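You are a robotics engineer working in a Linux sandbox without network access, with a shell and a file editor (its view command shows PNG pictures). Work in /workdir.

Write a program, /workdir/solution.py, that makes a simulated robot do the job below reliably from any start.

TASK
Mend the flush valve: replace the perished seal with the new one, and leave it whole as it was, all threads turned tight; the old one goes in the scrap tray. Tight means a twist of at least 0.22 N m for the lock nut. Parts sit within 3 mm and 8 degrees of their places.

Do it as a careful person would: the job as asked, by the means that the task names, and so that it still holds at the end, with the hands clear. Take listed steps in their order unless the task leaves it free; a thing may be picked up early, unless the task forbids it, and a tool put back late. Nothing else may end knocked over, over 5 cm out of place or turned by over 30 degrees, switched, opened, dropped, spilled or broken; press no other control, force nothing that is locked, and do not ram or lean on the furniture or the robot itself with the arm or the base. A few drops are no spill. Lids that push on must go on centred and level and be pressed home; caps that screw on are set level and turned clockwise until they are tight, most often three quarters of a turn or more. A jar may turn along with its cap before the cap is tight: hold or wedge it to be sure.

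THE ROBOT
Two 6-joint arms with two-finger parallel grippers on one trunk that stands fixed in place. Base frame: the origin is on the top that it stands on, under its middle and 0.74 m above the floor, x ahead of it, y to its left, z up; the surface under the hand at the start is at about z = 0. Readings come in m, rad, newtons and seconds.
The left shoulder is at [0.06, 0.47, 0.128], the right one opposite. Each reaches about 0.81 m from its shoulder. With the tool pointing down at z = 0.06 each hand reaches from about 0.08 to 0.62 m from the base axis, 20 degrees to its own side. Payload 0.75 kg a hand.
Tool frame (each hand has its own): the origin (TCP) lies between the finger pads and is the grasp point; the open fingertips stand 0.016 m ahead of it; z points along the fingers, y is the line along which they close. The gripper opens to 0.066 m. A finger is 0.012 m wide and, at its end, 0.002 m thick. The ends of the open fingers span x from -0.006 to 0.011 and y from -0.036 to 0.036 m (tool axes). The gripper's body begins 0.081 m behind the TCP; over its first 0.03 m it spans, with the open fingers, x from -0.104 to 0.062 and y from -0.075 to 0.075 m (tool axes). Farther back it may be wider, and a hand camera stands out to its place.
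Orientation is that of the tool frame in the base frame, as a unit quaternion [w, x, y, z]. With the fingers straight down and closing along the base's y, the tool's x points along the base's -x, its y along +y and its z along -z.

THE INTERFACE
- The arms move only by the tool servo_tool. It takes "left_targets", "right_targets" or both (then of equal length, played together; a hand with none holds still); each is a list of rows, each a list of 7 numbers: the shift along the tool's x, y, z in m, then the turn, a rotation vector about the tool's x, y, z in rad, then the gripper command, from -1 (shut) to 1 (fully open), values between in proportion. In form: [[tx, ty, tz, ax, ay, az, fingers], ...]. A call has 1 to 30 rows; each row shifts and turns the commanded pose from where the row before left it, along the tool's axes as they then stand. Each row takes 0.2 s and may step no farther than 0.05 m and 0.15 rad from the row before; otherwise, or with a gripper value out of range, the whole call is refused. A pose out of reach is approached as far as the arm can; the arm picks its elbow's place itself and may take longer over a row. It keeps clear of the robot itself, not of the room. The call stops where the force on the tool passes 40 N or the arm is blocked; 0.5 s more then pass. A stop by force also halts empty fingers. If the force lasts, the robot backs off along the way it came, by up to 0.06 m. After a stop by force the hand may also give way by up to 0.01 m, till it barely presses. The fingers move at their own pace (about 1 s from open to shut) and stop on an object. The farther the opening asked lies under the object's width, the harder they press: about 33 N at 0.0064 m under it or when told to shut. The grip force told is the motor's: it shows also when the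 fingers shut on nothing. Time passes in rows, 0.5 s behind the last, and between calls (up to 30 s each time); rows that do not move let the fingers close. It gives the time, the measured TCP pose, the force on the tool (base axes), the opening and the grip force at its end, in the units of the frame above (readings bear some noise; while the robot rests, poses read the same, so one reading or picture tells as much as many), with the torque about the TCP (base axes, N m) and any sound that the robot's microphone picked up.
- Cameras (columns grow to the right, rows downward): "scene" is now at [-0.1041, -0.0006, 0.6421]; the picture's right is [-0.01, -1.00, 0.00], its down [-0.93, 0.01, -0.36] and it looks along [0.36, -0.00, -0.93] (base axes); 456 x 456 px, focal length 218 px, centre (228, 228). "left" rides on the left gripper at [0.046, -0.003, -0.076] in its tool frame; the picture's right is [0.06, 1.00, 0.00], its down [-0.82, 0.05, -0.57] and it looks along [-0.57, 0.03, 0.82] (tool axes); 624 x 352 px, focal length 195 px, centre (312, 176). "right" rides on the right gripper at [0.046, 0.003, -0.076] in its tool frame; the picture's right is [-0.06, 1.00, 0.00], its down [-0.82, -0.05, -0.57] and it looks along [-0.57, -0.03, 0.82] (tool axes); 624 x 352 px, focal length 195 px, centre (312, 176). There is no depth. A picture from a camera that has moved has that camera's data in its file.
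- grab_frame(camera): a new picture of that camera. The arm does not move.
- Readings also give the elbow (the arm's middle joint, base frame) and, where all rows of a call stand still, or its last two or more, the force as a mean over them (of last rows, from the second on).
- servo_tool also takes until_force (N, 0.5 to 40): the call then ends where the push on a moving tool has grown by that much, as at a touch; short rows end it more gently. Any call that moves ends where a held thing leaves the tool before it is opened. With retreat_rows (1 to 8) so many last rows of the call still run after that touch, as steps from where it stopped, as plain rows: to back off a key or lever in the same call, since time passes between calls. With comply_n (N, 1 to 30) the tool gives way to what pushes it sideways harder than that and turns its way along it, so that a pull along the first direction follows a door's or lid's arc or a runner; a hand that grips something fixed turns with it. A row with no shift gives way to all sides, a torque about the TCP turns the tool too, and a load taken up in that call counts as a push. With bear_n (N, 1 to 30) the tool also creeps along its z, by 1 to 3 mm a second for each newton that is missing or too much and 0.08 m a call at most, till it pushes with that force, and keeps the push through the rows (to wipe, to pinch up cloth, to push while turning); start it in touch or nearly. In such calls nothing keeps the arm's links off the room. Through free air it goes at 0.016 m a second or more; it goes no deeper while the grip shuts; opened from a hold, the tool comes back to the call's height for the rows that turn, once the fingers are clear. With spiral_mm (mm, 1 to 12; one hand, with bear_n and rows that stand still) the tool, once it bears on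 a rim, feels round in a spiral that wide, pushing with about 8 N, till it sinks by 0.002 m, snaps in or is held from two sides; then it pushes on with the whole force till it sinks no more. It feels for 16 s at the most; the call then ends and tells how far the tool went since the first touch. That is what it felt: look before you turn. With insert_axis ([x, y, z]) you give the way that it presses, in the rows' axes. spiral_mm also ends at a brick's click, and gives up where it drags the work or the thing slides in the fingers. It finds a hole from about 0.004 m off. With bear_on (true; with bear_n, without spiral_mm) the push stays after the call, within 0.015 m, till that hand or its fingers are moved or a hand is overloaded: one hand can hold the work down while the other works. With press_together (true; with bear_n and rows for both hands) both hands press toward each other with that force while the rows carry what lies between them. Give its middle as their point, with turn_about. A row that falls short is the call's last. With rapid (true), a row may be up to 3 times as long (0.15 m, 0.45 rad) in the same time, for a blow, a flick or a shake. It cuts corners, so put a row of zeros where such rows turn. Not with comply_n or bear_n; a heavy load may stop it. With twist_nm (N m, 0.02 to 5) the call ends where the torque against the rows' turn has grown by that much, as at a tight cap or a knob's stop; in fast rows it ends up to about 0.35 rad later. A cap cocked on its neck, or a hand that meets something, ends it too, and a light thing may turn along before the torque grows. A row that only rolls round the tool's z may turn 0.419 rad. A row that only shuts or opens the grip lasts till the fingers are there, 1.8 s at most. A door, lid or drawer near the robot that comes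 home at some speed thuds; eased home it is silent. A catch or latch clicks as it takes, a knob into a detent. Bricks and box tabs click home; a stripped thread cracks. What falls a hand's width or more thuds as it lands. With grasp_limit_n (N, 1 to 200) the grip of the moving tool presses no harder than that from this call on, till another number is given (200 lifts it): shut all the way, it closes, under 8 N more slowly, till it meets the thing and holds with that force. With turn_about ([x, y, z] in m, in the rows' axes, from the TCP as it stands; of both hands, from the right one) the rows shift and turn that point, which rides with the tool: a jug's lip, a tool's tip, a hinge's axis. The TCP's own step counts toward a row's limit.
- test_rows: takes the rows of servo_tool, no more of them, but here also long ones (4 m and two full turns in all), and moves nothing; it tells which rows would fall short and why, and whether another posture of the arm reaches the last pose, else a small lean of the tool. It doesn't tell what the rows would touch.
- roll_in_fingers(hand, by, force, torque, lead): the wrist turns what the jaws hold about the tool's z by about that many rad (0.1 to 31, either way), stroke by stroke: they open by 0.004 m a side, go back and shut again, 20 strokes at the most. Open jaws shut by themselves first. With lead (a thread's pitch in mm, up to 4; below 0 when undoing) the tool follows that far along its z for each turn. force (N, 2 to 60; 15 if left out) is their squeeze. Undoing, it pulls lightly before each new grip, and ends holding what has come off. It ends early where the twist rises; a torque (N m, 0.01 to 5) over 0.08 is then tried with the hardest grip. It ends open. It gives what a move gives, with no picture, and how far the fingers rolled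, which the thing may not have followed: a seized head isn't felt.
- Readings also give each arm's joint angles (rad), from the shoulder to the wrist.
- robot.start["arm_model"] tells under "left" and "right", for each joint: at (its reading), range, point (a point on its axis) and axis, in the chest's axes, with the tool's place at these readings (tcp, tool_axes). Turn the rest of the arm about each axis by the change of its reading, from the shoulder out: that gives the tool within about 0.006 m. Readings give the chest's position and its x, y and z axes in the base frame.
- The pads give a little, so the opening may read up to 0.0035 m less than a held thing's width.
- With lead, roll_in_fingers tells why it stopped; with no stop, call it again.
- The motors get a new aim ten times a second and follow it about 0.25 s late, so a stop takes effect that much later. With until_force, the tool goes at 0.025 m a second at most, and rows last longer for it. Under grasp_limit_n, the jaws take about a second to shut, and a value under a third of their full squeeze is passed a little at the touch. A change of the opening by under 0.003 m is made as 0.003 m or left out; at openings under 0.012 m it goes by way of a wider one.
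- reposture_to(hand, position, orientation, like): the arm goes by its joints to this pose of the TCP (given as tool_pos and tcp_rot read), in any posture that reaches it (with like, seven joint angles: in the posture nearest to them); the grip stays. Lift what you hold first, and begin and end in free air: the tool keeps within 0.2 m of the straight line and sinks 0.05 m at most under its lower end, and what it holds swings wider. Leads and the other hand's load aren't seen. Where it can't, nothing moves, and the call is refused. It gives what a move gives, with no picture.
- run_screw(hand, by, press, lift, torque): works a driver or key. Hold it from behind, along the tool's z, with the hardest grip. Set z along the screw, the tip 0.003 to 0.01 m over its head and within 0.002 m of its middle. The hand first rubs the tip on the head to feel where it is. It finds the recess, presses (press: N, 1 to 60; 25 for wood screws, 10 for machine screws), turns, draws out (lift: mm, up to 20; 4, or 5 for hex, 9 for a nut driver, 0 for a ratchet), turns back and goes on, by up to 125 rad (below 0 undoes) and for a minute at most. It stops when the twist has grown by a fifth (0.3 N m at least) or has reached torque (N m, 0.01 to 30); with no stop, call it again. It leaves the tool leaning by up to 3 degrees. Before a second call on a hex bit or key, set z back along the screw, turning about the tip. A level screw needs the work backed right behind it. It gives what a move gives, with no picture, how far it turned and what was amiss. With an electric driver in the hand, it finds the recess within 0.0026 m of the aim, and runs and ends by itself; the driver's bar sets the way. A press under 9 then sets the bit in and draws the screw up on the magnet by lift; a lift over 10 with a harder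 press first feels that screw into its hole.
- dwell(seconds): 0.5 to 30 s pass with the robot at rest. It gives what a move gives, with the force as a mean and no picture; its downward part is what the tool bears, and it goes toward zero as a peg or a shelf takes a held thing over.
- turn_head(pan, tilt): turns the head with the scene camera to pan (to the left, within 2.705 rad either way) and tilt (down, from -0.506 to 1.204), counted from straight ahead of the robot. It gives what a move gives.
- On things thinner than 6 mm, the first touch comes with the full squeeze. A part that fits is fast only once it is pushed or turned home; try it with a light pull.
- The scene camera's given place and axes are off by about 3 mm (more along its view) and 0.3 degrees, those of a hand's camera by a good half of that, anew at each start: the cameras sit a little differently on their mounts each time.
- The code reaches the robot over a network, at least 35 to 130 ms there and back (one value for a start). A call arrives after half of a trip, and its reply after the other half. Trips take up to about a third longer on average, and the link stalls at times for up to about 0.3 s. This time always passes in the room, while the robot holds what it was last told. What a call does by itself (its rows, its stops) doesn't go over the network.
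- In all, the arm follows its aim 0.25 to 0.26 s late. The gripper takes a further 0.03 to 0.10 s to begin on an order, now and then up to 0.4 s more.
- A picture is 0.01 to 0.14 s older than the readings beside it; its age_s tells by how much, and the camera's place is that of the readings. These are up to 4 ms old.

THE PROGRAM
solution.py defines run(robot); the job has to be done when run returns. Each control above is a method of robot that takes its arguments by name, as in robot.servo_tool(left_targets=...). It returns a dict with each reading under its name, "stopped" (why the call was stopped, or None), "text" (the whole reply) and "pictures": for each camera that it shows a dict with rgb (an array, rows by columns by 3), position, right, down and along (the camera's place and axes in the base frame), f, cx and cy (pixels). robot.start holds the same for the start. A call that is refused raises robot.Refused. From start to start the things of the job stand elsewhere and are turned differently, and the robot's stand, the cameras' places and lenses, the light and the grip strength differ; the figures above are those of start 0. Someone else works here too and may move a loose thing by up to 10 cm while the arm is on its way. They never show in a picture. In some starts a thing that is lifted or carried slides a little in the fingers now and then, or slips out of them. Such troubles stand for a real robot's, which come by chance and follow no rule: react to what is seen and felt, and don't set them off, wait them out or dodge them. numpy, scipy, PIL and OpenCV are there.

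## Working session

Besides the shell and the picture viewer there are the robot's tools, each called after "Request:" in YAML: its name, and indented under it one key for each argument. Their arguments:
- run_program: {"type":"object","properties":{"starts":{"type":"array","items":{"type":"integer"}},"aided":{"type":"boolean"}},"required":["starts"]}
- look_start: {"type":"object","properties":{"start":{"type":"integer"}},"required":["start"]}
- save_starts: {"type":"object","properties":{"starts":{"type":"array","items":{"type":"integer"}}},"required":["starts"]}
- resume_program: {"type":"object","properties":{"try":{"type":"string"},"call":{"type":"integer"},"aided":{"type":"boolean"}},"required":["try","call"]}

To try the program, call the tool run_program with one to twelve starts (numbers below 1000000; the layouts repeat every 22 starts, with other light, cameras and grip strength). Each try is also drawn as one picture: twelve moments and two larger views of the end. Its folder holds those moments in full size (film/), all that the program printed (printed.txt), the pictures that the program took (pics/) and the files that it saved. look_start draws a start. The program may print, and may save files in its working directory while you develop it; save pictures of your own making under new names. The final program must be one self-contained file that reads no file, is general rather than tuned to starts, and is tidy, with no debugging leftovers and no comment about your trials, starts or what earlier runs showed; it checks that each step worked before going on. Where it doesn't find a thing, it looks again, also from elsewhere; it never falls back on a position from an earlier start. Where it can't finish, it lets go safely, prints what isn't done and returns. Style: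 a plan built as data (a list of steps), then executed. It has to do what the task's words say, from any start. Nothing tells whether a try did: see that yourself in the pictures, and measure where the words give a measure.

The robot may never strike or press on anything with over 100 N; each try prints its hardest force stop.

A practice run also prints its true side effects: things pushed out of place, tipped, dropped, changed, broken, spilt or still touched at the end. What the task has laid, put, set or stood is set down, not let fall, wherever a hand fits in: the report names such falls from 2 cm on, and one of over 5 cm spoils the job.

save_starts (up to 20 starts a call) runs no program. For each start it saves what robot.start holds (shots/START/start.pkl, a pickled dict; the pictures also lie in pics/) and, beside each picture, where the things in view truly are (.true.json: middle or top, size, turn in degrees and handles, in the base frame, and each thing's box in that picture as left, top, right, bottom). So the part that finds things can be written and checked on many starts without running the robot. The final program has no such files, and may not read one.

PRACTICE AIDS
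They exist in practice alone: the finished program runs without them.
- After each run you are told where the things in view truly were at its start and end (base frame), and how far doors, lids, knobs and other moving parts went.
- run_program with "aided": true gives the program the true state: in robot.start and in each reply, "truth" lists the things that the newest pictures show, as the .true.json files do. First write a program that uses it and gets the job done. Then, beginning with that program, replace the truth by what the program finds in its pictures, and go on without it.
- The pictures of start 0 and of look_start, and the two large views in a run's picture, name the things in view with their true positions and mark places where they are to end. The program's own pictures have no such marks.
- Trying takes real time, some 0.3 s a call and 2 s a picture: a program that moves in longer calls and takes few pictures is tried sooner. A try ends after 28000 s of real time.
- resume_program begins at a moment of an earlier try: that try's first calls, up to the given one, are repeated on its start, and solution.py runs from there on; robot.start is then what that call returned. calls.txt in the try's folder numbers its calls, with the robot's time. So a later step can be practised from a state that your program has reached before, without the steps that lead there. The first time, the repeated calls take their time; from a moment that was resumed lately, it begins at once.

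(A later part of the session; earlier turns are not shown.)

```bash
cd /workdir; cat src/a_head.py src/b_shapes.py src/b_sizes.py
```

```text
"""Mends a flush valve: strips it down, swaps the seal, builds it up again and tightens the nut.

Everything is located by fitting the outlines of the known parts to the camera pictures. The
same fits teach a Kalman filter how far each arm truly is from its joint readings.
"""
from collections import namedtuple

import cv2
import numpy as np
from scipy.linalg import block_diag
from scipy.ndimage import gaussian_filter1d
from scipy.spatial.transform import Rotation

cv2.setNumThreads(1)
MM = 1e-3
DEG = np.pi / 180
UP = np.array([0.0, 0.0, 1.0])


# ---------------------------------------------------------------- geometry

def turn(vector):
    return cv2.Rodrigues(np.asarray(vector, float))[0]


def turn_of(matrix):
    return Rotation.from_matrix(matrix).as_rotvec()


def norm(vector):
    return float(np.linalg.norm(vector))


def flat(point):
    return np.array([point[0], point[1], 0.0])


def bearing(vector):
    return float(np.arctan2(vector[1], vector[0]))


def wrap(angle):
    return (angle + np.pi) % (2 * np.pi) - np.pi


def toward(heading):
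    return np.array([np.cos(heading), np.sin(heading), 0.0])


def squared_up(matrix):
    u, _, vt = np.linalg.svd(np.array(matrix, float))
    return u @ vt


def cross_matrix(v):
    return np.array([[0, -v[2], v[1]], [v[2], 0, -v[0]], [-v[1], v[0], 0]])


def lever(arm):
    """Carries a small (shift, turn) about one point over to the point that lies `arm` from it."""
    return np.block([[np.eye(3), -cross_matrix(arm)], [np.zeros((3, 3)), np.eye(3)]])


def carried(cov, arm):
    return lever(arm) @ cov @ lever(arm).T


def spread(shift, rise, tilt, spin):
    """Covariance of a pose from its sideways, upward, tilting and spinning deviations."""
    return np.diag(np.array([shift, shift, rise, tilt, tilt, spin]) ** 2) + 1e-12 * np.eye(6)


class Pose:
    """A place p with axes R."""

    def __init__(self, p=(0, 0, 0), R=None):
        self.p = np.array(p, float)
        self.R = np.eye(3) if R is None else np.array(R, float)

    def __matmul__(self, other):
        return Pose(self.p + self.R @ other.p, self.R @ other.R)

    def __add__(self, shift):
        return Pose(self.p + shift, self.R)

    def inverse(self):
        return Pose(-self.R.T @ self.p, self.R.T)

    def carry(self, points):
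        return points @ self.R.T + self.p

    def nudged(self, delta):
        return Pose(self.p + delta[:3], turn(delta[3:]) @ self.R)

    def minus(self, other):
        return np.r_[self.p - other.p, turn_of(self.R @ other.R.T)]

    def lean(self):
        return float(np.arccos(np.clip(self.R[2, 2], -1, 1)))

    def yaw(self):
        return bearing(self.R[:, 0])


def upright(place, yaw=0.0):
    return Pose(place, turn(yaw * UP))


def hand_axes(heading, tilt=0.0):
    """Fingers down, the camera side facing away from `heading`; a tilt leans that side upward."""
    return turn([0, 0, heading]) @ turn([0, tilt, 0]) @ np.diag([-1.0, 1.0, -1.0])



# ---------------------------------------------------------------- the things of the job

class Shape:
    """An outline in mm above a thing's foot: drums (r, low, high), rims (r, height), lines and studs."""

    def __init__(self, drums=(), rims=(), lines=(), studs=(), play=0.0, pace=4.0):
        self.drums = np.array(drums, float).reshape(-1, 3) * MM
        self.rims = np.array(rims, float).reshape(-1, 2) * MM
        self.lines = np.array(lines, float).reshape(-1, 2, 3) * MM
        self.studs = np.array(studs, float).reshape(-1, 4) * MM
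        self.play, self.pace = play * MM, pace * MM

    def edges(self, eye):
        """The outline from `eye`, as a list of (points, tangents)."""
        found = [stroke(a, b, self.pace) for a, b in self.lines] + [arc(r, z) for r, z in self.rims]
        found += [(arc(r, z)[0] + (x, y, 0), arc(r, z)[1]) for x, y, r, z in self.studs]
        facing, distance = bearing(eye), norm(eye[:2])
        for r, low, high in self.drums:
            half = np.arccos(r / max(distance, r))
            found.append(arc(r, high, facing + half, facing + 2 * np.pi - half))
            found.append(arc(r, low, facing - half, facing + half))
            for side in (facing - half, facing + half) if half else ():
                found.append(stroke(r * toward(side) + low * UP, r * toward(side) + high * UP, self.pace))
        return found


def arc(r, z, first=0.0, last=2 * np.pi):
    count = int((last - first) * (4 + 250 * r))
    a = first + (last - first) * (np.arange(count) + 0.5) / max(count, 1)
    return np.c_[r * np.cos(a), r * np.sin(a), z + 0 * a], np.c_[-np.sin(a), np.cos(a), 0 * a]


def stroke(a, b, pace):
    along = np.linspace(0, 1, int(norm(b - a) / pace) + 2)[1:-1, None]
    return a + along * (b - a), np.tile((b - a) / norm(b - a), (len(along), 1))


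def rectangle(x, y, z, cut):
    return ([[(s * x, cut - y, z), (s * x, y - cut, z)] for s in (-1, 1)]
            + [[(cut - x, s * y, z), (x - cut, s * y, z)] for s in (-1, 1)])


SHAPES = {
    'stand': Shape([(40, 13.8, 31.5), (6, 56, 166.2), (3.8, 168, 187)], [(3.15, 188)], rectangle(60.1, 74.4, 13.2, 5),
                   [(x, y, 3.3, 15.6) for x in (-40.4, 40.4) for y in (-50.6, 50.6)]),
    'tray': Shape(lines=rectangle(65, 50, 27.5, 14)),
    'old seal': Shape([(28.8, 0.5, 4)], [(6.4, 4.6)], play=0.5),
    'new seal': Shape([(28.8, 0.5, 4)], [(6.4, 4.6)], play=0.5),
    'tube': Shape([(27.4, 0, 2.5), (13.7, 1, 98.8)], [(6.8, 99.8)], play=0.5),
    'cage': Shape([(35.9, 1.5, 47.3), (24, 44, 79)], [(14.5, 79.8)], play=0.6),
    'float': Shape([(28, 1.9, 22.1)], [(14.55, 22.2)], play=0.8),
    'head': Shape([(23, 0, 18.9)], [(5.4, 20)], play=0.7),
    'nut': Shape([(16.1, 0.9, 13.4)], [(4.6, 14)], play=0.1),
}

# Hue and its tolerance in degrees, range of saturation, range of brightness beside the table's.
COLOURS = {
    'table': (110, 42, 0.06, 0.31, 0.25, 1.5),
    'stand': (212, 25, 0.14, 0.80, 0.30, 1.05),
    'tray': (52, 14, 0.28, 1.00, 0.90, 9.0),
    'old seal': (38, 28, 0.10, 0.45, 0.25, 0.85),
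    'new seal': (9, 14, 0.40, 1.00, 0.60, 9.0),
    'tube': (40, 30, 0.04, 0.25, 0.90, 9.0),
    'cage': (0, 180, 0.00, 0.13, 0.95, 9.0),
    'float': (210, 18, 0.33, 1.00, 0.50, 9.0),
    'head': (130, 22, 0.33, 1.00, 0.45, 9.0),
    'nut': (0, 180, 0.00, 0.14, 0.10, 0.85),
}

# The width under the fingers, the height, how far above the foot the TCP takes it, the height of
# the foot when the part is home, and the heights of the foot where its bore can catch on the way.
Part = namedtuple('Part', 'width height grip seat gates')
PARTS = {
    'old seal': Part(0.058, 0.0045, 0.0150, 0.0563, (0.188,)),
    'new seal': Part(0.058, 0.0045, 0.0150, 0.0563, (0.188,)),
    'tube': Part(0.027, 0.100, 0.089, 0.0608, (0.188,)),
    'cage': Part(0.048, 0.080, 0.083, 0.034, (0.114,)),
    'float': Part(0.056, 0.024, 0.021, 0.114, (0.161,)),
    'head': Part(0.046, 0.020, 0.020, 0.153, (0.188,)),
    'nut': Part(0.032, 0.014, 0.018, 0.173, (0.188,)),
}
ROD_TOP = 0.188
PITCH = 0.00125
PEG_SHOULDER = 0.0243
TRAY_FLOOR = 0.003
```

```bash
cd /workdir; cat src/c_fit.py src/d_find.py src/e_belief.py
```

```text
# ---------------------------------------------------------------- fitting outlines to a picture

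class View:
    """A picture, the pose of its camera and the pixels that something nearer covers."""

    def __init__(self, picture, camera):
        lab = cv2.cvtColor(picture['rgb'].astype(np.float32) / 255, cv2.COLOR_RGB2Lab)
        self.lab = cv2.GaussianBlur(lab, (0, 0), 0.6)
        self.rgb = picture['rgb']
        self.f = picture['f']
        self.centre = np.array([picture['cx'], picture['cy']]) - 0.5
        self.camera = camera
        self.covered = np.zeros(lab.shape[:2], np.uint8)

    def depth(self, points):
        return (points - self.camera.p) @ self.camera.R[:, 2]

    def pixels(self, points):
        c = (points - self.camera.p) @ self.camera.R
        return c[..., :2] / np.maximum(c[..., 2:], 1e-3) * self.f + self.centre

    def cover(self, points, margin=3):
        """Marks the convex hull of these points as hiding what lies behind."""
        hull = cv2.convexHull(np.clip(self.pixels(points), -5000, 5000).round().astype(np.int32))
        cv2.fillConvexPoly(self.covered, hull, 1)
        cv2.polylines(self.covered, [hull], True, 1, 2 * margin)

    def cover_part(self, shape, pose):
        for r, low, high in shape.drums:
            self.cover(pose.carry(np.vstack([arc(r, low)[0], arc(r, high)[0]])))

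    def shows(self, points):
        uv = self.pixels(points)
        height, width = self.covered.shape
        inside = (self.depth(points) > 0.02) & (uv > 3).all(-1) & (uv < (width - 4, height - 4)).all(-1)
        u, v = uv[inside].round().astype(int).T
        inside[inside] = self.covered[v, u] == 0
        return inside

    def sample(self, uv):
        uv = uv.astype(np.float32)
        return cv2.remap(self.lab, uv[..., 0], uv[..., 1], cv2.INTER_CUBIC, borderMode=cv2.BORDER_REPLICATE)


def camera_pose(picture):
    return Pose(picture['position'], squared_up([picture['right'], picture['down'], picture['along']]).T)


def behind(points, eye, drums, skin=0.0007):
    """Which points lie within or behind one of these drums, which share the z axis."""
    ray = eye - points
    rise = np.where(abs(ray[:, 2]) < 1e-9, 1e-9, ray[:, 2])
    nearest = -(points[:, :2] * ray[:, :2]).sum(1) / np.maximum((ray[:, :2] ** 2).sum(1), 1e-12)
    hidden = np.zeros(len(points), bool)
    for r, low, high in drums:
        a, b = (low - points[:, 2]) / rise, (high - skin - points[:, 2]) / rise
        first, last = np.maximum(np.minimum(a, b), 0), np.minimum(np.maximum(a, b), 1)
        closest = points[:, :2] + np.clip(nearest, first, last)[:, None] * ray[:, :2]
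        hidden |= (first < last) & (np.linalg.norm(closest, axis=1) < r - skin)
    return hidden


class Outline:
    """The edge points that a view should show of a stack of (shape, height), and how they move."""

    def __init__(self, view, stack, pose):
        eye = pose.R.T @ (view.camera.p - pose.p)
        edges = [(points + z * UP, tangents, k) for k, (shape, z) in enumerate(stack)
                 for points, tangents in shape.edges(eye - z * UP)]
        local, tangents = (np.vstack([edge[i] for edge in edges]) for i in (0, 1))
        edge_of = np.repeat(np.arange(len(edges)), [len(edge[0]) for edge in edges])
        drums = np.vstack([shape.drums + (0, z, z) for shape, z in stack])
        points = pose.carry(local)
        keep = view.shows(points) & ~behind(local, eye, drums)
        points, tangents = points[keep], tangents[keep] @ pose.R.T
        self.view, self.count, self.edge = view, len(points), edge_of[keep]
        self.piece = np.array([edge[2] for edge in edges])[self.edge]
        self.uv = view.pixels(points)
        along = view.pixels(points + 1e-4 * tangents) - self.uv
        self.along = along / (np.linalg.norm(along, axis=1, keepdims=True) + 1e-12)
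        self.normal = self.along[:, ::-1] * (1, -1)
        slant = -(self.normal * (self.uv - view.centre)).sum(1) / view.f
        pull = np.c_[self.normal, slant] @ view.camera.R.T * (view.f / view.depth(points))[:, None]
        self.slope = np.c_[pull, np.cross(points - pose.p, pull)]

    def contrast(self, reach):
        """The colour gradient across each point, every half pixel out to `reach`."""
        offsets = np.arange(-reach - 1, reach + 1.01, 0.5)
        line = self.uv[:, None] + offsets[:, None] * self.normal[:, None]
        profile = sum(self.view.sample(line + k * self.along[:, None]) for k in (-1, 0, 1)) / 3
        return offsets[1:-1], np.linalg.norm(profile[:, 2:] - profile[:, :-2], axis=2)

    def candidates(self, reach):
        """Offset and strength of the three strongest edges across each point."""
        offsets, g = self.contrast(reach)
        left, middle, right = g[:, :-2], g[:, 1:-1], g[:, 2:]
        strength = np.where((middle >= left) & (middle > right) & (middle > 2.5), middle, 0)
        places = offsets[1:-1] + 0.25 * (left - right) / np.minimum(left - 2 * middle + right, -1e-6)
        best = np.argsort(-strength, axis=1)[:, :3]
        return np.take_along_axis(places, best, 1), np.take_along_axis(strength, best, 1)


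def rough_fit(view, stack, pose, prior):
    """A cross-entropy search, within the prior, for the pose that puts most points on edges."""
    outline = Outline(view, stack, pose)
    if outline.count < 12:
        return pose
    play = np.sqrt(((outline.slope @ prior) * outline.slope).sum(1))
    reach = int(np.clip(3 * np.percentile(play, 90), 4, 36))
    offsets, g = outline.contrast(reach)
    g = np.minimum(g, 12)
    weight = np.linalg.inv(prior)
    random = np.random.default_rng(0)
    mean, cov = np.zeros(6), prior
    for blur in (4, 3, 3, 2, 2, 1.5, 1):
        smooth = gaussian_filter1d(g, blur, axis=1)
        tries = random.multivariate_normal(mean, cov, 900, check_valid='ignore')
        index = np.clip(((tries @ outline.slope.T - offsets[0]) * 2).round().astype(int), 0, len(offsets) - 1)
        score = smooth[np.arange(outline.count), index].mean(1) - 0.03 * ((tries @ weight) * tries).sum(1)
        elite = tries[np.argsort(-score)[:45]]
        mean, cov = elite.mean(0), np.cov(elite.T) * 1.3
    return pose.nudged(mean)


class Fit:
    """The pose of a stack in a view, given a guess and its covariance.

    Beside the pose it solves for each loose part's play and for a small bias of each edge, so
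    that `cov` is honest. `overall` is the share of the outline that was found.
    """

    def __init__(self, view, stack, guess, prior):
        self.pose, self.cov = rough_fit(view, stack, guess, prior), prior
        self.overall = self.sharpness = 0.0
        for gate in (3.0, 2.0, 1.5):
            outline = Outline(view, stack, self.pose)
            if outline.count < 20:
                self.overall = self.sharpness = 0.0
                break
            self.improve(outline, stack, guess, prior, gate)
        self.delta = self.pose.minus(guess)
        self.surprise = float(self.delta @ np.linalg.solve(prior, self.delta))

    def improve(self, outline, stack, guess, prior, gate):
        columns, deviations = [outline.slope], []
        for k, (shape, _) in enumerate(stack):
            columns.append(outline.slope[:, :2] * (outline.piece == k)[:, None])
            deviations += [shape.play * (k > 0) + 1e-6] * 2
        edges = np.unique(outline.edge)
        slope = np.hstack(columns + [outline.edge[:, None] == edges])
        stiffness = block_diag(np.linalg.inv(prior), np.diag(1 / np.r_[deviations, np.full(len(edges), 0.3)] ** 2))
        spent = np.r_[self.pose.minus(guess), np.zeros(len(stiffness) - 6)]
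        places, strengths = outline.candidates(gate + 2)
        rows, step = np.arange(outline.count), np.zeros(len(stiffness))
        for _ in range(6):
            misses = places - (slope @ step)[:, None]
            pick = np.argmax(np.sqrt(strengths) * np.exp(-2 * np.minimum(abs(misses) / gate, 5) ** 2), 1)
            miss, strength = misses[rows, pick], strengths[rows, pick]
            weight = np.minimum(strength / 10, 1) * np.maximum(1 - (miss / gate) ** 2, 0) ** 2 / 0.5 ** 2
            cov = np.linalg.inv(slope.T @ (slope * weight[:, None]) + stiffness)
            step = step + cov @ (slope.T @ (weight * miss) - stiffness @ (spent + step))
        found = (abs(miss) < 1) & (strength > 0)
        self.pose, self.cov, self.overall = self.pose.nudged(step[:6]), cov[:6, :6], found.mean()
        self.shifts = step[6:6 + 2 * len(stack)].reshape(-1, 2)
        self.sharpness = (found * np.minimum(strength / 20, 1)).mean()
        self.debug = (outline, miss + (slope @ step) - outline.slope @ step[:6], strength, found, step)


# ---------------------------------------------------------------- finding things by their colour

CELL = 0.004
CELLS = np.stack(np.meshgrid(np.arange(-0.05, 0.62, CELL), np.arange(-0.70, 0.70, CELL), 0.0, indexing='ij'), -1)[:, :, 0]


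def coloured(view, name):
    """The pixels that have this thing's colour, with the white balance taken from the table."""
    rgb = view.rgb.astype(np.float32) / 255
    hue, saturation, value = cv2.split(cv2.cvtColor(rgb, cv2.COLOR_RGB2HSV))
    table = (abs(hue - 118) < 45) & (abs(saturation - 0.2) < 0.1) & (value > 0.25) & (view.covered == 0)
    scale = (0.87, 1.0, 0.835) / np.median(rgb[table], axis=0) if table.sum() > 500 else np.full(3, 1.6)
    hue, saturation, value = cv2.split(cv2.cvtColor((rgb * scale).astype(np.float32), cv2.COLOR_RGB2HSV))
    middle, tolerance, pale, deep, dark, bright = COLOURS[name]
    return ((abs((hue - middle + 180) % 360 - 180) <= tolerance) & (saturation >= pale) & (saturation <= deep)
            & (value >= dark) & (value <= bright) & (view.covered == 0))


def chart(view, name, height):
    """For each cell of the table, whether the view shows this thing's colour at that height over it."""
    points = CELLS + height * UP
    uv = view.pixels(points).astype(np.float32)
    seen = cv2.remap(coloured(view, name).astype(np.float32), uv[..., 0], uv[..., 1], cv2.INTER_LINEAR)
    return seen * (view.depth(points) > 0.02)


def patches(view, name, radius, height):
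    """The likeliest places on the table of a patch of this thing's colour and size."""
    reach = int(1.6 * radius / CELL) + 1
    distance = np.hypot(*np.mgrid[-reach:reach + 1, -reach:reach + 1]) * CELL
    disc, ring = distance <= radius, (distance > 1.15 * radius) & (distance <= 1.6 * radius)
    score = cv2.filter2D(chart(view, name, height), -1, disc / disc.sum() - 0.7 * ring / ring.sum(),
                         borderType=cv2.BORDER_CONSTANT)
    places = []
    while score.max() > 0.2 and len(places) < 4:
        places.append(CELLS[np.unravel_index(score.argmax(), score.shape)])
        score[np.linalg.norm(CELLS - places[-1], axis=2) < 1.6 * radius] = 0
    return places


def elbow_room(view):
    """For each cell, how far it is from anything that isn't bare table."""
    bare = cv2.medianBlur((chart(view, 'table', 0.0) > 0.4).astype(np.uint8), 3)
    return cv2.distanceTransform(bare, cv2.DIST_L2, 5) * CELL


# ---------------------------------------------------------------- what is believed

class Belief:
    """One Kalman filter over named blocks of six small errors: those of the arms and of the things."""

    def __init__(self):
        self.blocks, self.mean, self.cov = {}, np.zeros(0), np.zeros((0, 0))

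    def __getitem__(self, name):
        return self.mean[self.blocks[name]]

    def reset(self, name, cov, mean=0.0):
        if name not in self.blocks:
            self.blocks[name] = slice(len(self.mean), len(self.mean) + 6)
            self.mean, self.cov = np.pad(self.mean, (0, 6)), np.pad(self.cov, (0, 6))
        self.loosen(name, cov, keep=0.0)
        self.mean[self.blocks[name]] = mean

    def loosen(self, name, cov, keep=1.0):
        block = self.blocks[name]
        self.mean[block] *= keep
        self.cov[block] *= keep
        self.cov[:, block] *= keep
        self.cov[block, block] += cov

    def stacked(self, slopes):
        matrix = np.zeros((6, len(self.mean)))
        for name, slope in slopes.items():
            matrix[:, self.blocks[name]] = slope
        return matrix

    def doubt(self, slopes):
        """The covariance of a pose that depends on the blocks with these slopes."""
        matrix = self.stacked(slopes)
        return matrix @ self.cov @ matrix.T

    def learn(self, slopes, prior, fit):
        gain = self.cov @ self.stacked(slopes).T @ np.linalg.inv(prior)
        self.mean += gain @ fit.delta
        self.cov += gain @ (fit.cov - prior) @ gain.T
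        self.cov = (self.cov + self.cov.T) / 2
```

```bash
cd /workdir; cat src/f_arm.py src/g_bench.py
```

```text
# ---------------------------------------------------------------- the arms

JOINTS = [0, 1, 3, 4, 5, 6]
DEAD_BAND = np.array([5.5, 9.0, 8.5, 2.0, 3.5, 5.0]) / 1000
OPEN = 0.066

# One finger in mm, from its inner face: the edges that the hand's camera sees, and its hull.
FINGER_EDGES = np.array([
    [(8.37, 3.11, 13.81), (17.41, 22.13, -30.51)], [(9.08, 0.15, 15.73), (2.1, 0.01, 15.52)],
    [(-2.17, 0.22, 13.55), (-24.49, 6.31, -47.93)], [(12.27, 8.26, -45.89), (19.29, 9.42, -53.59)],
    [(16.62, 9.1, -55.04), (2.11, 8.53, -55.34)], [(6.8, 4.07, -25.52), (8.1, 8.52, -41.64)]])
FINGER_HULL = np.array([(9, 0, 16), (8, 3, 15), (-3, 0, 15), (-25, 6, -48), (8, 4, -25), (18, 23, -30),
                        (20, 9, -54), (22, 45, -45), (-25, 45, -60)])
FINGERTIP = np.array([(10, 0, 15.5), (0.5, 0, 15.5), (-2.5, 0, 13.5)])

# Balls (x, y, z, radius) in mm that enclose a finger and the rest of the hand.
FINGER_BALLS = np.array([(4, 2, 9, 7), (1, 6, -8, 11), (-2, 12, -30, 18), (0, 22, -58, 26)])
HAND_BALLS = np.array([(-80, 0, -125, 29), (-40, 0, -110, 29), (0, -48, -105, 27), (0, 0, -108, 27), (0, 48, -105, 27),
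                       (44, 0, -95, 19), (0, 0, -155, 40)])


class Trouble(Exception):
    """An attempt went wrong."""


class Slipped(Trouble):
    """What the hand held has left it."""


def both_fingers(points, width):
    """Points of one finger, in mm, set out on both fingers at this opening."""
    right = np.array(points, float)
    right[..., 1] += width / 2 / MM
    left = right.copy()
    left[..., 1] *= -1
    return np.concatenate([right, left])


class Chain:
    """The kinematics of one arm."""

    def __init__(self, start, hand):
        model, chest = start['arm_model'][hand], np.array(start['chest position'])
        self.at, self.range, points, axes = (np.array(model[key])[JOINTS] for key in ('at', 'range', 'point', 'axis'))
        self.points, self.axes = points + chest, axes / np.linalg.norm(axes, axis=1, keepdims=True)
        self.tool = Pose(model['tcp'] + chest, squared_up(model['tool_axes']).T)
        self.roll_sense = np.sign(self.axes[5] @ self.tool.R[:, 2])

    def forward(self, q):
        """The tool's pose, its Jacobian and a point on each joint."""
        link, axes, points = Pose(), np.zeros((6, 3)), np.zeros((6, 3))
        for j, (axis, point) in enumerate(zip(self.axes, self.points)):
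            axes[j], points[j] = link.R @ axis, link.carry(point)
            swing = turn(axis * (q[j] - self.at[j]))
            link = link @ Pose(point - swing @ point, swing)
        tool = link @ self.tool
        return tool, np.vstack([np.cross(axes, tool.p - points).T, axes.T]), points

    def inverse(self, pose, q):
        for _ in range(30):
            tool, jacobian, _ = self.forward(q)
            miss = pose.minus(tool)
            if norm(miss) < 2e-5:
                return q
            step = np.linalg.solve(jacobian.T @ jacobian + 1e-5 * np.eye(6), jacobian.T @ miss)
            q = q + step * min(1, 0.3 / abs(step).max())
        raise Trouble('a pose is out of reach')

    def radial(self, point):
        return bearing(point - self.points[0])

    def posture(self, pose):
        """The joint angles for a pose, with the elbow up and the wrist bent down."""
        q = np.array([self.axes[0, 2] * self.radial(pose.p), 0.3, 1.4, 0, 1.4, 0])
        q[5] = self.roll_sense * bearing(self.forward(q)[0].R.T @ pose.R[:, 0])
        q = self.inverse(pose, q)
        q[5] = wrap(q[5])
        if (q < self.range[:, 0] + 0.08).any() or (q > self.range[:, 1] - 0.08).any() or q[2] < 0.3 or q[4] < 0.35:
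            raise Trouble('a pose is awkward for the arm')
        return q

    def loads(self, q):
        """Roughly, the torque of the arm's weight on each joint."""
        tool, jacobian, points = self.forward(q)
        weights = [(1, (points[1] + points[2]) / 2, 9.8), (2, (points[2] + points[4]) / 2, 9.8),
                   (5, (points[4] + tool.p) / 2 - 0.01 * tool.R[:, 0], 8.8)]
        return sum((jacobian[3:].T * np.cross(centre - points, -weight * UP)).sum(1) * (np.arange(6) <= last)
                   for last, centre, weight in weights)


class Arm:
    """An arm whose poses are the true ones as far as they are known, and the camera on its hand.

    The joints stick, so each one is aimed past its goal by half of its dead band; `middle` is how
    far the aim lies from a joint when it rests in the middle of that band.
    """

    def __init__(self, robot, hand, belief):
        self.robot, self.hand, self.belief = robot, hand, belief
        self.chain = Chain(robot.start, hand)
        self.read(robot.start)
        self.aim, self.middle, self.opening = self.q, np.zeros(6), OPEN
        self.command = self.chain.forward(self.q)[0]
        self.held = self.hold = self.first_hold = None
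        belief.reset((hand, 'offset'), np.diag([0.014, 0.008, 0.012, 0.035, 0.016, 0.045]) ** 2, [0, 0, 0.01, 0, 0, 0])
        belief.reset((hand, 'flex'), np.diag([0.001, 0.001, 0.002, 0.006, 0.004, 0.002]) ** 2, [0, 0, -0.002, 0, 0.008, 0])
        belief.reset((hand, 'local'), self.LOCAL)
        self.find_mount()

    LOCAL = spread(0.0006, 0.0006, 0.003, 0.003)
    JITTER = spread(0.00015, 0.0002, 0.0015, 0.0015)

    def read(self, reply):
        self.q = np.array(reply[self.hand + '_joint angles'])[JOINTS]
        self.force, self.torque = (np.array(reply[self.hand + key]) for key in ('_contact_force', '_ft_torque'))
        self.width, self.squeeze = reply[self.hand + '_grip_width'], reply[self.hand + '_grip_force']

    def find_mount(self):
        """Finds where the camera sits on the hand from the fingers' outline in its first picture."""
        start = self.robot.start
        picture, quaternion = start['pictures'][self.hand], start[self.hand + '_tcp_rot']
        tool = Pose(start[self.hand + '_tool_pos'], Rotation.from_quat(np.roll(quaternion, -1)).as_matrix())
        told = tool.inverse() @ camera_pose(picture)
        fingers = Shape(lines=both_fingers(FINGER_EDGES, self.width), pace=1.5)
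        prior = spread(0.002, 0.002, 0.003, 0.003)
        fit = Fit(View(picture, told), [(fingers, 0)], Pose(), carried(prior, -told.p))
        self.camera_seat = fit.pose.inverse() @ told if fit.overall > 0.6 else told
        self.belief.reset((self.hand, 'mount'), spread(0.0004, 0.0007, 0.002, 0.002) if fit.overall > 0.6 else prior)

    # ---- where the hand truly is

    def error(self, q):
        return self.belief[self.hand, 'offset'] + self.belief[self.hand, 'flex'] * self.chain.loads(q)

    def tool(self):
        return self.chain.forward(self.q + self.error(self.q))[0].nudged(self.belief[self.hand, 'local'])

    def mount(self):
        return self.camera_seat.nudged(self.belief[self.hand, 'mount'])

    def camera(self):
        return self.tool() @ self.mount()

    def grip(self):
        """The held thing's pose in the tool frame."""
        return self.mount() @ self.hold

    def load(self):
        """The held thing's pose."""
        return self.camera() @ self.hold

    def joints(self, pose, near):
        """The readings at which the tool truly has this pose."""
        error = self.error(near)
        true = self.chain.inverse(pose.nudged(-self.belief[self.hand, 'local']), near + error)
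        return true - self.error(true - error)

    def slopes(self, point):
        """How this arm's errors displace a thing that its camera sees at `point`."""
        tool, jacobian, _ = self.chain.forward(self.q + self.error(self.q))
        back = -lever(point - tool.p)
        return {(self.hand, 'offset'): back @ jacobian, (self.hand, 'flex'): back @ jacobian * self.chain.loads(self.q),
                (self.hand, 'local'): back,
                (self.hand, 'mount'): -lever(point - self.camera().p) @ block_diag(tool.R, tool.R)}

    def balls(self, q, width):
        """Balls (x, y, z, radius) that enclose the forearm, the hand and what it holds."""
        tool, _, points = self.chain.forward(q)
        hand = np.vstack([HAND_BALLS, both_fingers(FINGER_BALLS, width)]) * MM
        if self.held:
            rim = arc(SHAPES[self.held].drums[0, 0] - 0.006, 0.006)[0][::6]
            hand = np.vstack([hand, np.c_[self.grip().carry(rim), np.full(len(rim), 0.007)]])
        forearm = np.c_[np.linspace(points[2], points[4], 7), np.full(7, 0.036)]
        return np.vstack([forearm, np.c_[tool.carry(hand[:, :3]), hand[:, 3]]])

    # ---- moving

    def send(self, rows, **options):
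        """Plays rows of (shift, turn, opening). Returns why they were stopped, if they were."""
        before = self.q
        rows = [[*map(float, row[:6]), float(np.clip(row[6] / (OPEN / 2) - 1, -1, 1))] for row in rows]
        for first in range(0, len(rows), 30):
            reply = self.robot.servo_tool(**{self.hand + '_targets': rows[first:first + 30]}, **options)
            if reply['stopped']:
                break
        self.read(reply)
        keep = np.exp(-norm((self.q - before)[:5]) / 0.8)
        self.belief.loosen((self.hand, 'local'), (1 - keep ** 2) * self.LOCAL, keep)
        if reply['stopped']:
            self.aim, self.middle, self.command = self.q, np.zeros(6), self.chain.forward(self.q)[0]
        if self.held and self.opening < PARTS[self.held].width and (self.squeeze < 4 or 'left the tool' in reply['text']):
            name, self.held = self.held, None
            raise Slipped('the %s slipped out of the fingers' % name)
        return reply['stopped']

    def follow(self, goals, touching=False, **options):
        """Moves the joints through these angles, against their friction."""
        rows, at, way, aim = [], self.q, np.zeros(6), self.q + self.middle
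        for goal in goals:
            moves = abs(goal - at) > 0.0012
            way, at = np.where(moves, np.sign(goal - at), way), np.where(moves, goal, at)
            aim = np.where(way != 0, goal + self.middle + way * DEAD_BAND, aim)
            start, step = self.command, self.chain.forward(aim)[0].minus(self.command)
            count = int(max(norm(step[:3]) / 0.048, norm(step[3:]) / 0.147)) + 1
            for k in range(1, count + 1):
                pose = start.nudged(step * k / count)
                row = self.command.inverse() @ pose
                rows.append([*row.p, *turn_of(row.R), self.opening])
                self.command = pose
        before, self.aim = self.q, aim
        stopped = self.send(rows, **options)
        was, now, wanted = (self.chain.forward(q)[0].p[2] for q in (before, self.q, goals[-1]))
        if not stopped and (not touching or abs(now - wanted) < 0.1 * abs(was - wanted)):
            self.learn_middle(self.q - before, way)
        return stopped

    def learn_middle(self, travel, way):
        lag = self.aim - self.q
        trust = np.where((abs(travel) > 0.0015) & (way != 0), min(0.4 + 3 * norm(travel), 0.9), 0)
        self.middle = self.middle + trust * (lag - way * DEAD_BAND - self.middle)
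        self.middle = np.clip(self.middle, lag - DEAD_BAND - 0.003, lag + DEAD_BAND + 0.003)

    def move(self, *poses, pace=0.03, touching=False, **options):
        """Takes the tool in straight lines through these poses, by `pace` in each row at most."""
        goals, here, q = [], self.tool(), self.q
        for pose in poses:
            way = pose.minus(here)
            count = int(max(norm(way[:3]) / pace, norm(way[3:]) / 0.13)) + 1
            for k in range(1, count + 1):
                q = self.joints(here.nudged(way * k / count), q)
                goals.append(q)
            here = pose
        return self.follow(goals, touching, **options)

    def settle(self, goal, tip=(0, 0, 0), within=0.0005):
        """Corrects until the point `tip` of the tool lies where the goal has it; the wrist does the fine work."""
        for _ in range(5):
            tool = self.tool()
            point = tool.carry(np.array(tip))
            miss = goal.carry(np.array(tip)) - point
            level = abs(miss[2]) < 0.0015 and norm(goal.minus(tool)[3:5]) < 0.014
            if level and norm(miss[:2]) < within:
                return
            if level and norm(miss[:2]) < 0.0015:
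                wrist = (lever(point - tool.p) @ self.chain.forward(self.q)[1])[:2, 3:5]
                step = np.linalg.solve(wrist.T @ wrist + 1e-3 * np.eye(2), wrist.T @ miss[:2])
                self.follow([self.q + np.r_[0, 0, 0, step, 0]])
            else:
                self.move(goal)

    def press(self, depth):
        """Aims this far below where the tool rests, which pushes with about 2 N for each mm."""
        return self.move(self.tool() + -depth * UP, touching=True)

    def relax(self):
        self.follow([self.q])

    def roll_angle(self):
        return self.chain.roll_sense * self.q[5]

    def roll(self, angle, pace=0.41, **options):
        """Turns the hand about the tool's z; above zero is clockwise, seen from the wrist."""
        count = int(abs(angle) / pace) + 1
        self.aim = self.aim + np.r_[np.zeros(5), self.chain.roll_sense * angle]
        self.command = self.command @ Pose(R=turn(angle * UP))
        return self.send([[0, 0, 0, 0, 0, angle / count, self.opening]] * count, **options)

    def set_opening(self, opening):
        self.opening = min(opening, OPEN)
        self.send([[0, 0, 0, 0, 0, 0, self.opening]])

    def take(self, name, pose):
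        """Shuts the fingers on a part that lies at this pose."""
        width = PARTS[name].width
        self.set_opening(width - 0.010)
        if self.squeeze < 10 or not -0.0055 < self.width - width < 0.003:
            self.set_opening(width + 0.016)
            raise Trouble('the fingers missed the %s' % name)
        grip = self.tool().inverse() @ pose
        grip.p[1] = 0
        self.held = name
        self.hold = self.first_hold = self.mount().inverse() @ grip

    def let_go(self):
        name, self.held = self.held, None
        self.set_opening(PARTS[name].width + 0.014)

    # ---- looking

    def look(self):
        """A view from the hand with the fingers and their load marked; the load's pose is measured anew."""
        view = View(self.robot.grab_frame(camera=self.hand)['pictures'][self.hand], self.camera())
        for finger in np.split(both_fingers(FINGER_HULL, self.width) * MM, 2):
            view.cover(self.tool().carry(finger), 2)
        if self.held:
            self.measure_load(view)
            view.cover_part(SHAPES[self.held], self.load())
        return view

    def measure_load(self, view):
        tool = self.tool()
        axes = block_diag(tool.R, tool.R)
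        for slide in (1, 4):
            guess = view.camera @ self.first_hold
            slack = np.diag([0.0015 * slide, 0.0006, 0.0015 * slide, 0.006 * slide, 0.025 * slide, 0.006 * slide]) ** 2
            fit = Fit(view, [(SHAPES[self.held], 0)], guess, carried(axes @ slack @ axes.T, guess.p - tool.p))
            if fit.overall > 0.7:
                self.hold = view.camera.inverse() @ fit.pose
                if slide > 1 or fit.surprise > 6:
                    self.first_hold = self.hold
                return


# ---------------------------------------------------------------- the things on the table

SETTLED = spread(0.0015, 0.0002, 0.002, 3 * DEG)
SHIFTED = spread(0.005, 0.0002, 0.002, 8 * DEG)
MAST = (-0.015, 0.0, 0.05, 1.0)
TABLE = (0.0, 0.0, 9.0, 0.0)


class Bench:
    """Where the things are. `built` has the height of each part that is on the stand's rod."""

    def __init__(self, belief):
        self.belief, self.anchors, self.fixtures, self.room = belief, {}, [], None
        self.built = {name: PARTS[name].seat for name in ('old seal', 'tube', 'cage', 'float', 'head', 'nut')}
        self.play = {}

    def pose(self, name):
        if name in self.built:
            return self.pose('stand') @ Pose(self.built[name] * UP) + np.r_[self.play.get(name, (0, 0)), 0]
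        return self.anchors[name].nudged(self.belief[name])

    def lay(self, name, pose, doubt):
        self.forget(name)
        self.anchors[name] = pose
        self.belief.reset(name, doubt)

    def forget(self, name):
        for record in (self.built, self.anchors, self.play):
            record.pop(name, None)

    def stack(self, name):
        return [(SHAPES[name], 0.0)] + [(SHAPES[part], z) for part, z in self.built.items() if name == 'stand']

    def sight(self, arm, view, name):
        """Measures a thing in a view from the hand. False if it isn't about where it is believed to be."""
        for moved in (False, True):
            if moved:
                self.belief.loosen(name, SHIFTED)
            guess = self.pose(name)
            slopes = {name: np.eye(6), **arm.slopes(guess.p)}
            prior = self.belief.doubt(slopes) + carried(arm.JITTER, guess.p - arm.tool().p)
            fit = Fit(view, self.stack(name), guess, prior)
            if fit.overall > 0.65 and fit.surprise < 30:
                self.belief.learn(slopes, prior, fit)
                view.camera = arm.camera()
                if name == 'stand':
                    self.play = dict(zip(self.built, fit.shifts[1:]))
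                return True
        return False

    def gauge(self, view, name):
        """Measures how high a part is on the rod. False if the view doesn't show it there."""
        guess = self.pose(name)
        fit = Fit(view, [(SHAPES[name], 0.0)], guess, spread(SHAPES[name].play + 0.0001, 0.002, 0.006, 0))
        if fit.overall < 0.6 or not self.tinted(view, name, fit.pose):
            return False
        self.built[name] += fit.delta[2]
        return True

    @staticmethod
    def tinted(view, name, pose):
        """Whether the top of a part at this pose has the part's colour."""
        shape = SHAPES[name]
        points = pose.carry(arc((shape.drums[-1, 0] + shape.rims[0, 0]) / 2, shape.rims[0, 1])[0])
        u, v = view.pixels(points[view.shows(points)]).round().astype(int).T
        return len(u) > 0 and coloured(view, name)[v, u].mean() > 0.3

    def search(self, view, name):
        """Looks for a thing all over a view, and believes it to be where it fits best."""
        radius, height = SHAPES[name].drums[0, ::2] if name in PARTS else (0.06, 0.014)
        levels = (0.0, PEG_SHOULDER) if name == 'new seal' else (0.0,)
        yaws = [0.0] if name in PARTS else np.arange(-90, 90, 22.5) * DEG
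        others = [self.pose(other).p for other in self.anchors if other != name and other in PARTS]
        fits = [Fit(view, self.stack(name), upright(place + level * UP, yaw), spread(0.008, 0.003, 0.01, 12 * DEG))
                for level in levels for place in patches(view, name, radius, level + height) for yaw in yaws
                if all(norm(flat(place - other)) > 0.03 for other in others)]
        fits = [fit for fit in fits if fit.overall > 0.7 and (name not in PARTS or self.tinted(view, name, fit.pose))]
        if not fits:
            return False
        pose = max(fits, key=lambda fit: fit.sharpness - 0.005 * fit.surprise).pose
        level = min(levels, key=lambda z: abs(z - pose.p[2]))
        self.lay(name, upright(flat(pose.p) + level * UP, pose.yaw()), SHIFTED)
        return True

    def posts(self, without=()):
        """Upright cylinders (x, y, radius, top) that enclose the things."""
        posts = list(self.fixtures)
        for name in [*self.anchors, *self.built]:
            if name in without or (name in self.built and ('stand' in without or 'stand' not in self.anchors)):
                continue
            x, y, z = self.pose(name).p
            posts += [(x, y, r, z + high + 0.002) for r, _, high in SHAPES[name].drums]
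            posts += [(x, y, norm(line[0, :2]), line[0, 2] + 0.003) for line in SHAPES[name].lines[:1]]
        return posts

    def free_spots(self, near, room, suits):
        """Bare places of the table that suit, the best first."""
        cost = np.linalg.norm(CELLS - flat(near), axis=2) - 0.6 * np.minimum(self.room, 0.09)
        cost[(self.room < room) | ~suits(CELLS)] = np.inf
        for x, y, r, _ in self.posts():
            cost[np.linalg.norm(CELLS - (x, y, 0), axis=2) < r + room] = np.inf
        while np.isfinite(cost.min()):
            spot = CELLS[np.unravel_index(cost.argmin(), cost.shape)]
            cost[np.linalg.norm(CELLS - spot, axis=2) < 0.03] = np.inf
            yield spot


def clearance(balls, posts):
    posts = np.array(posts)
    aside = np.linalg.norm(balls[:, None, :2] - posts[:, :2], axis=2) - posts[:, 2]
    above = balls[:, None, 2] - posts[:, 3]
    return (np.hypot(np.maximum(aside, 0), np.maximum(above, 0)) - balls[:, 3:]).min()
```

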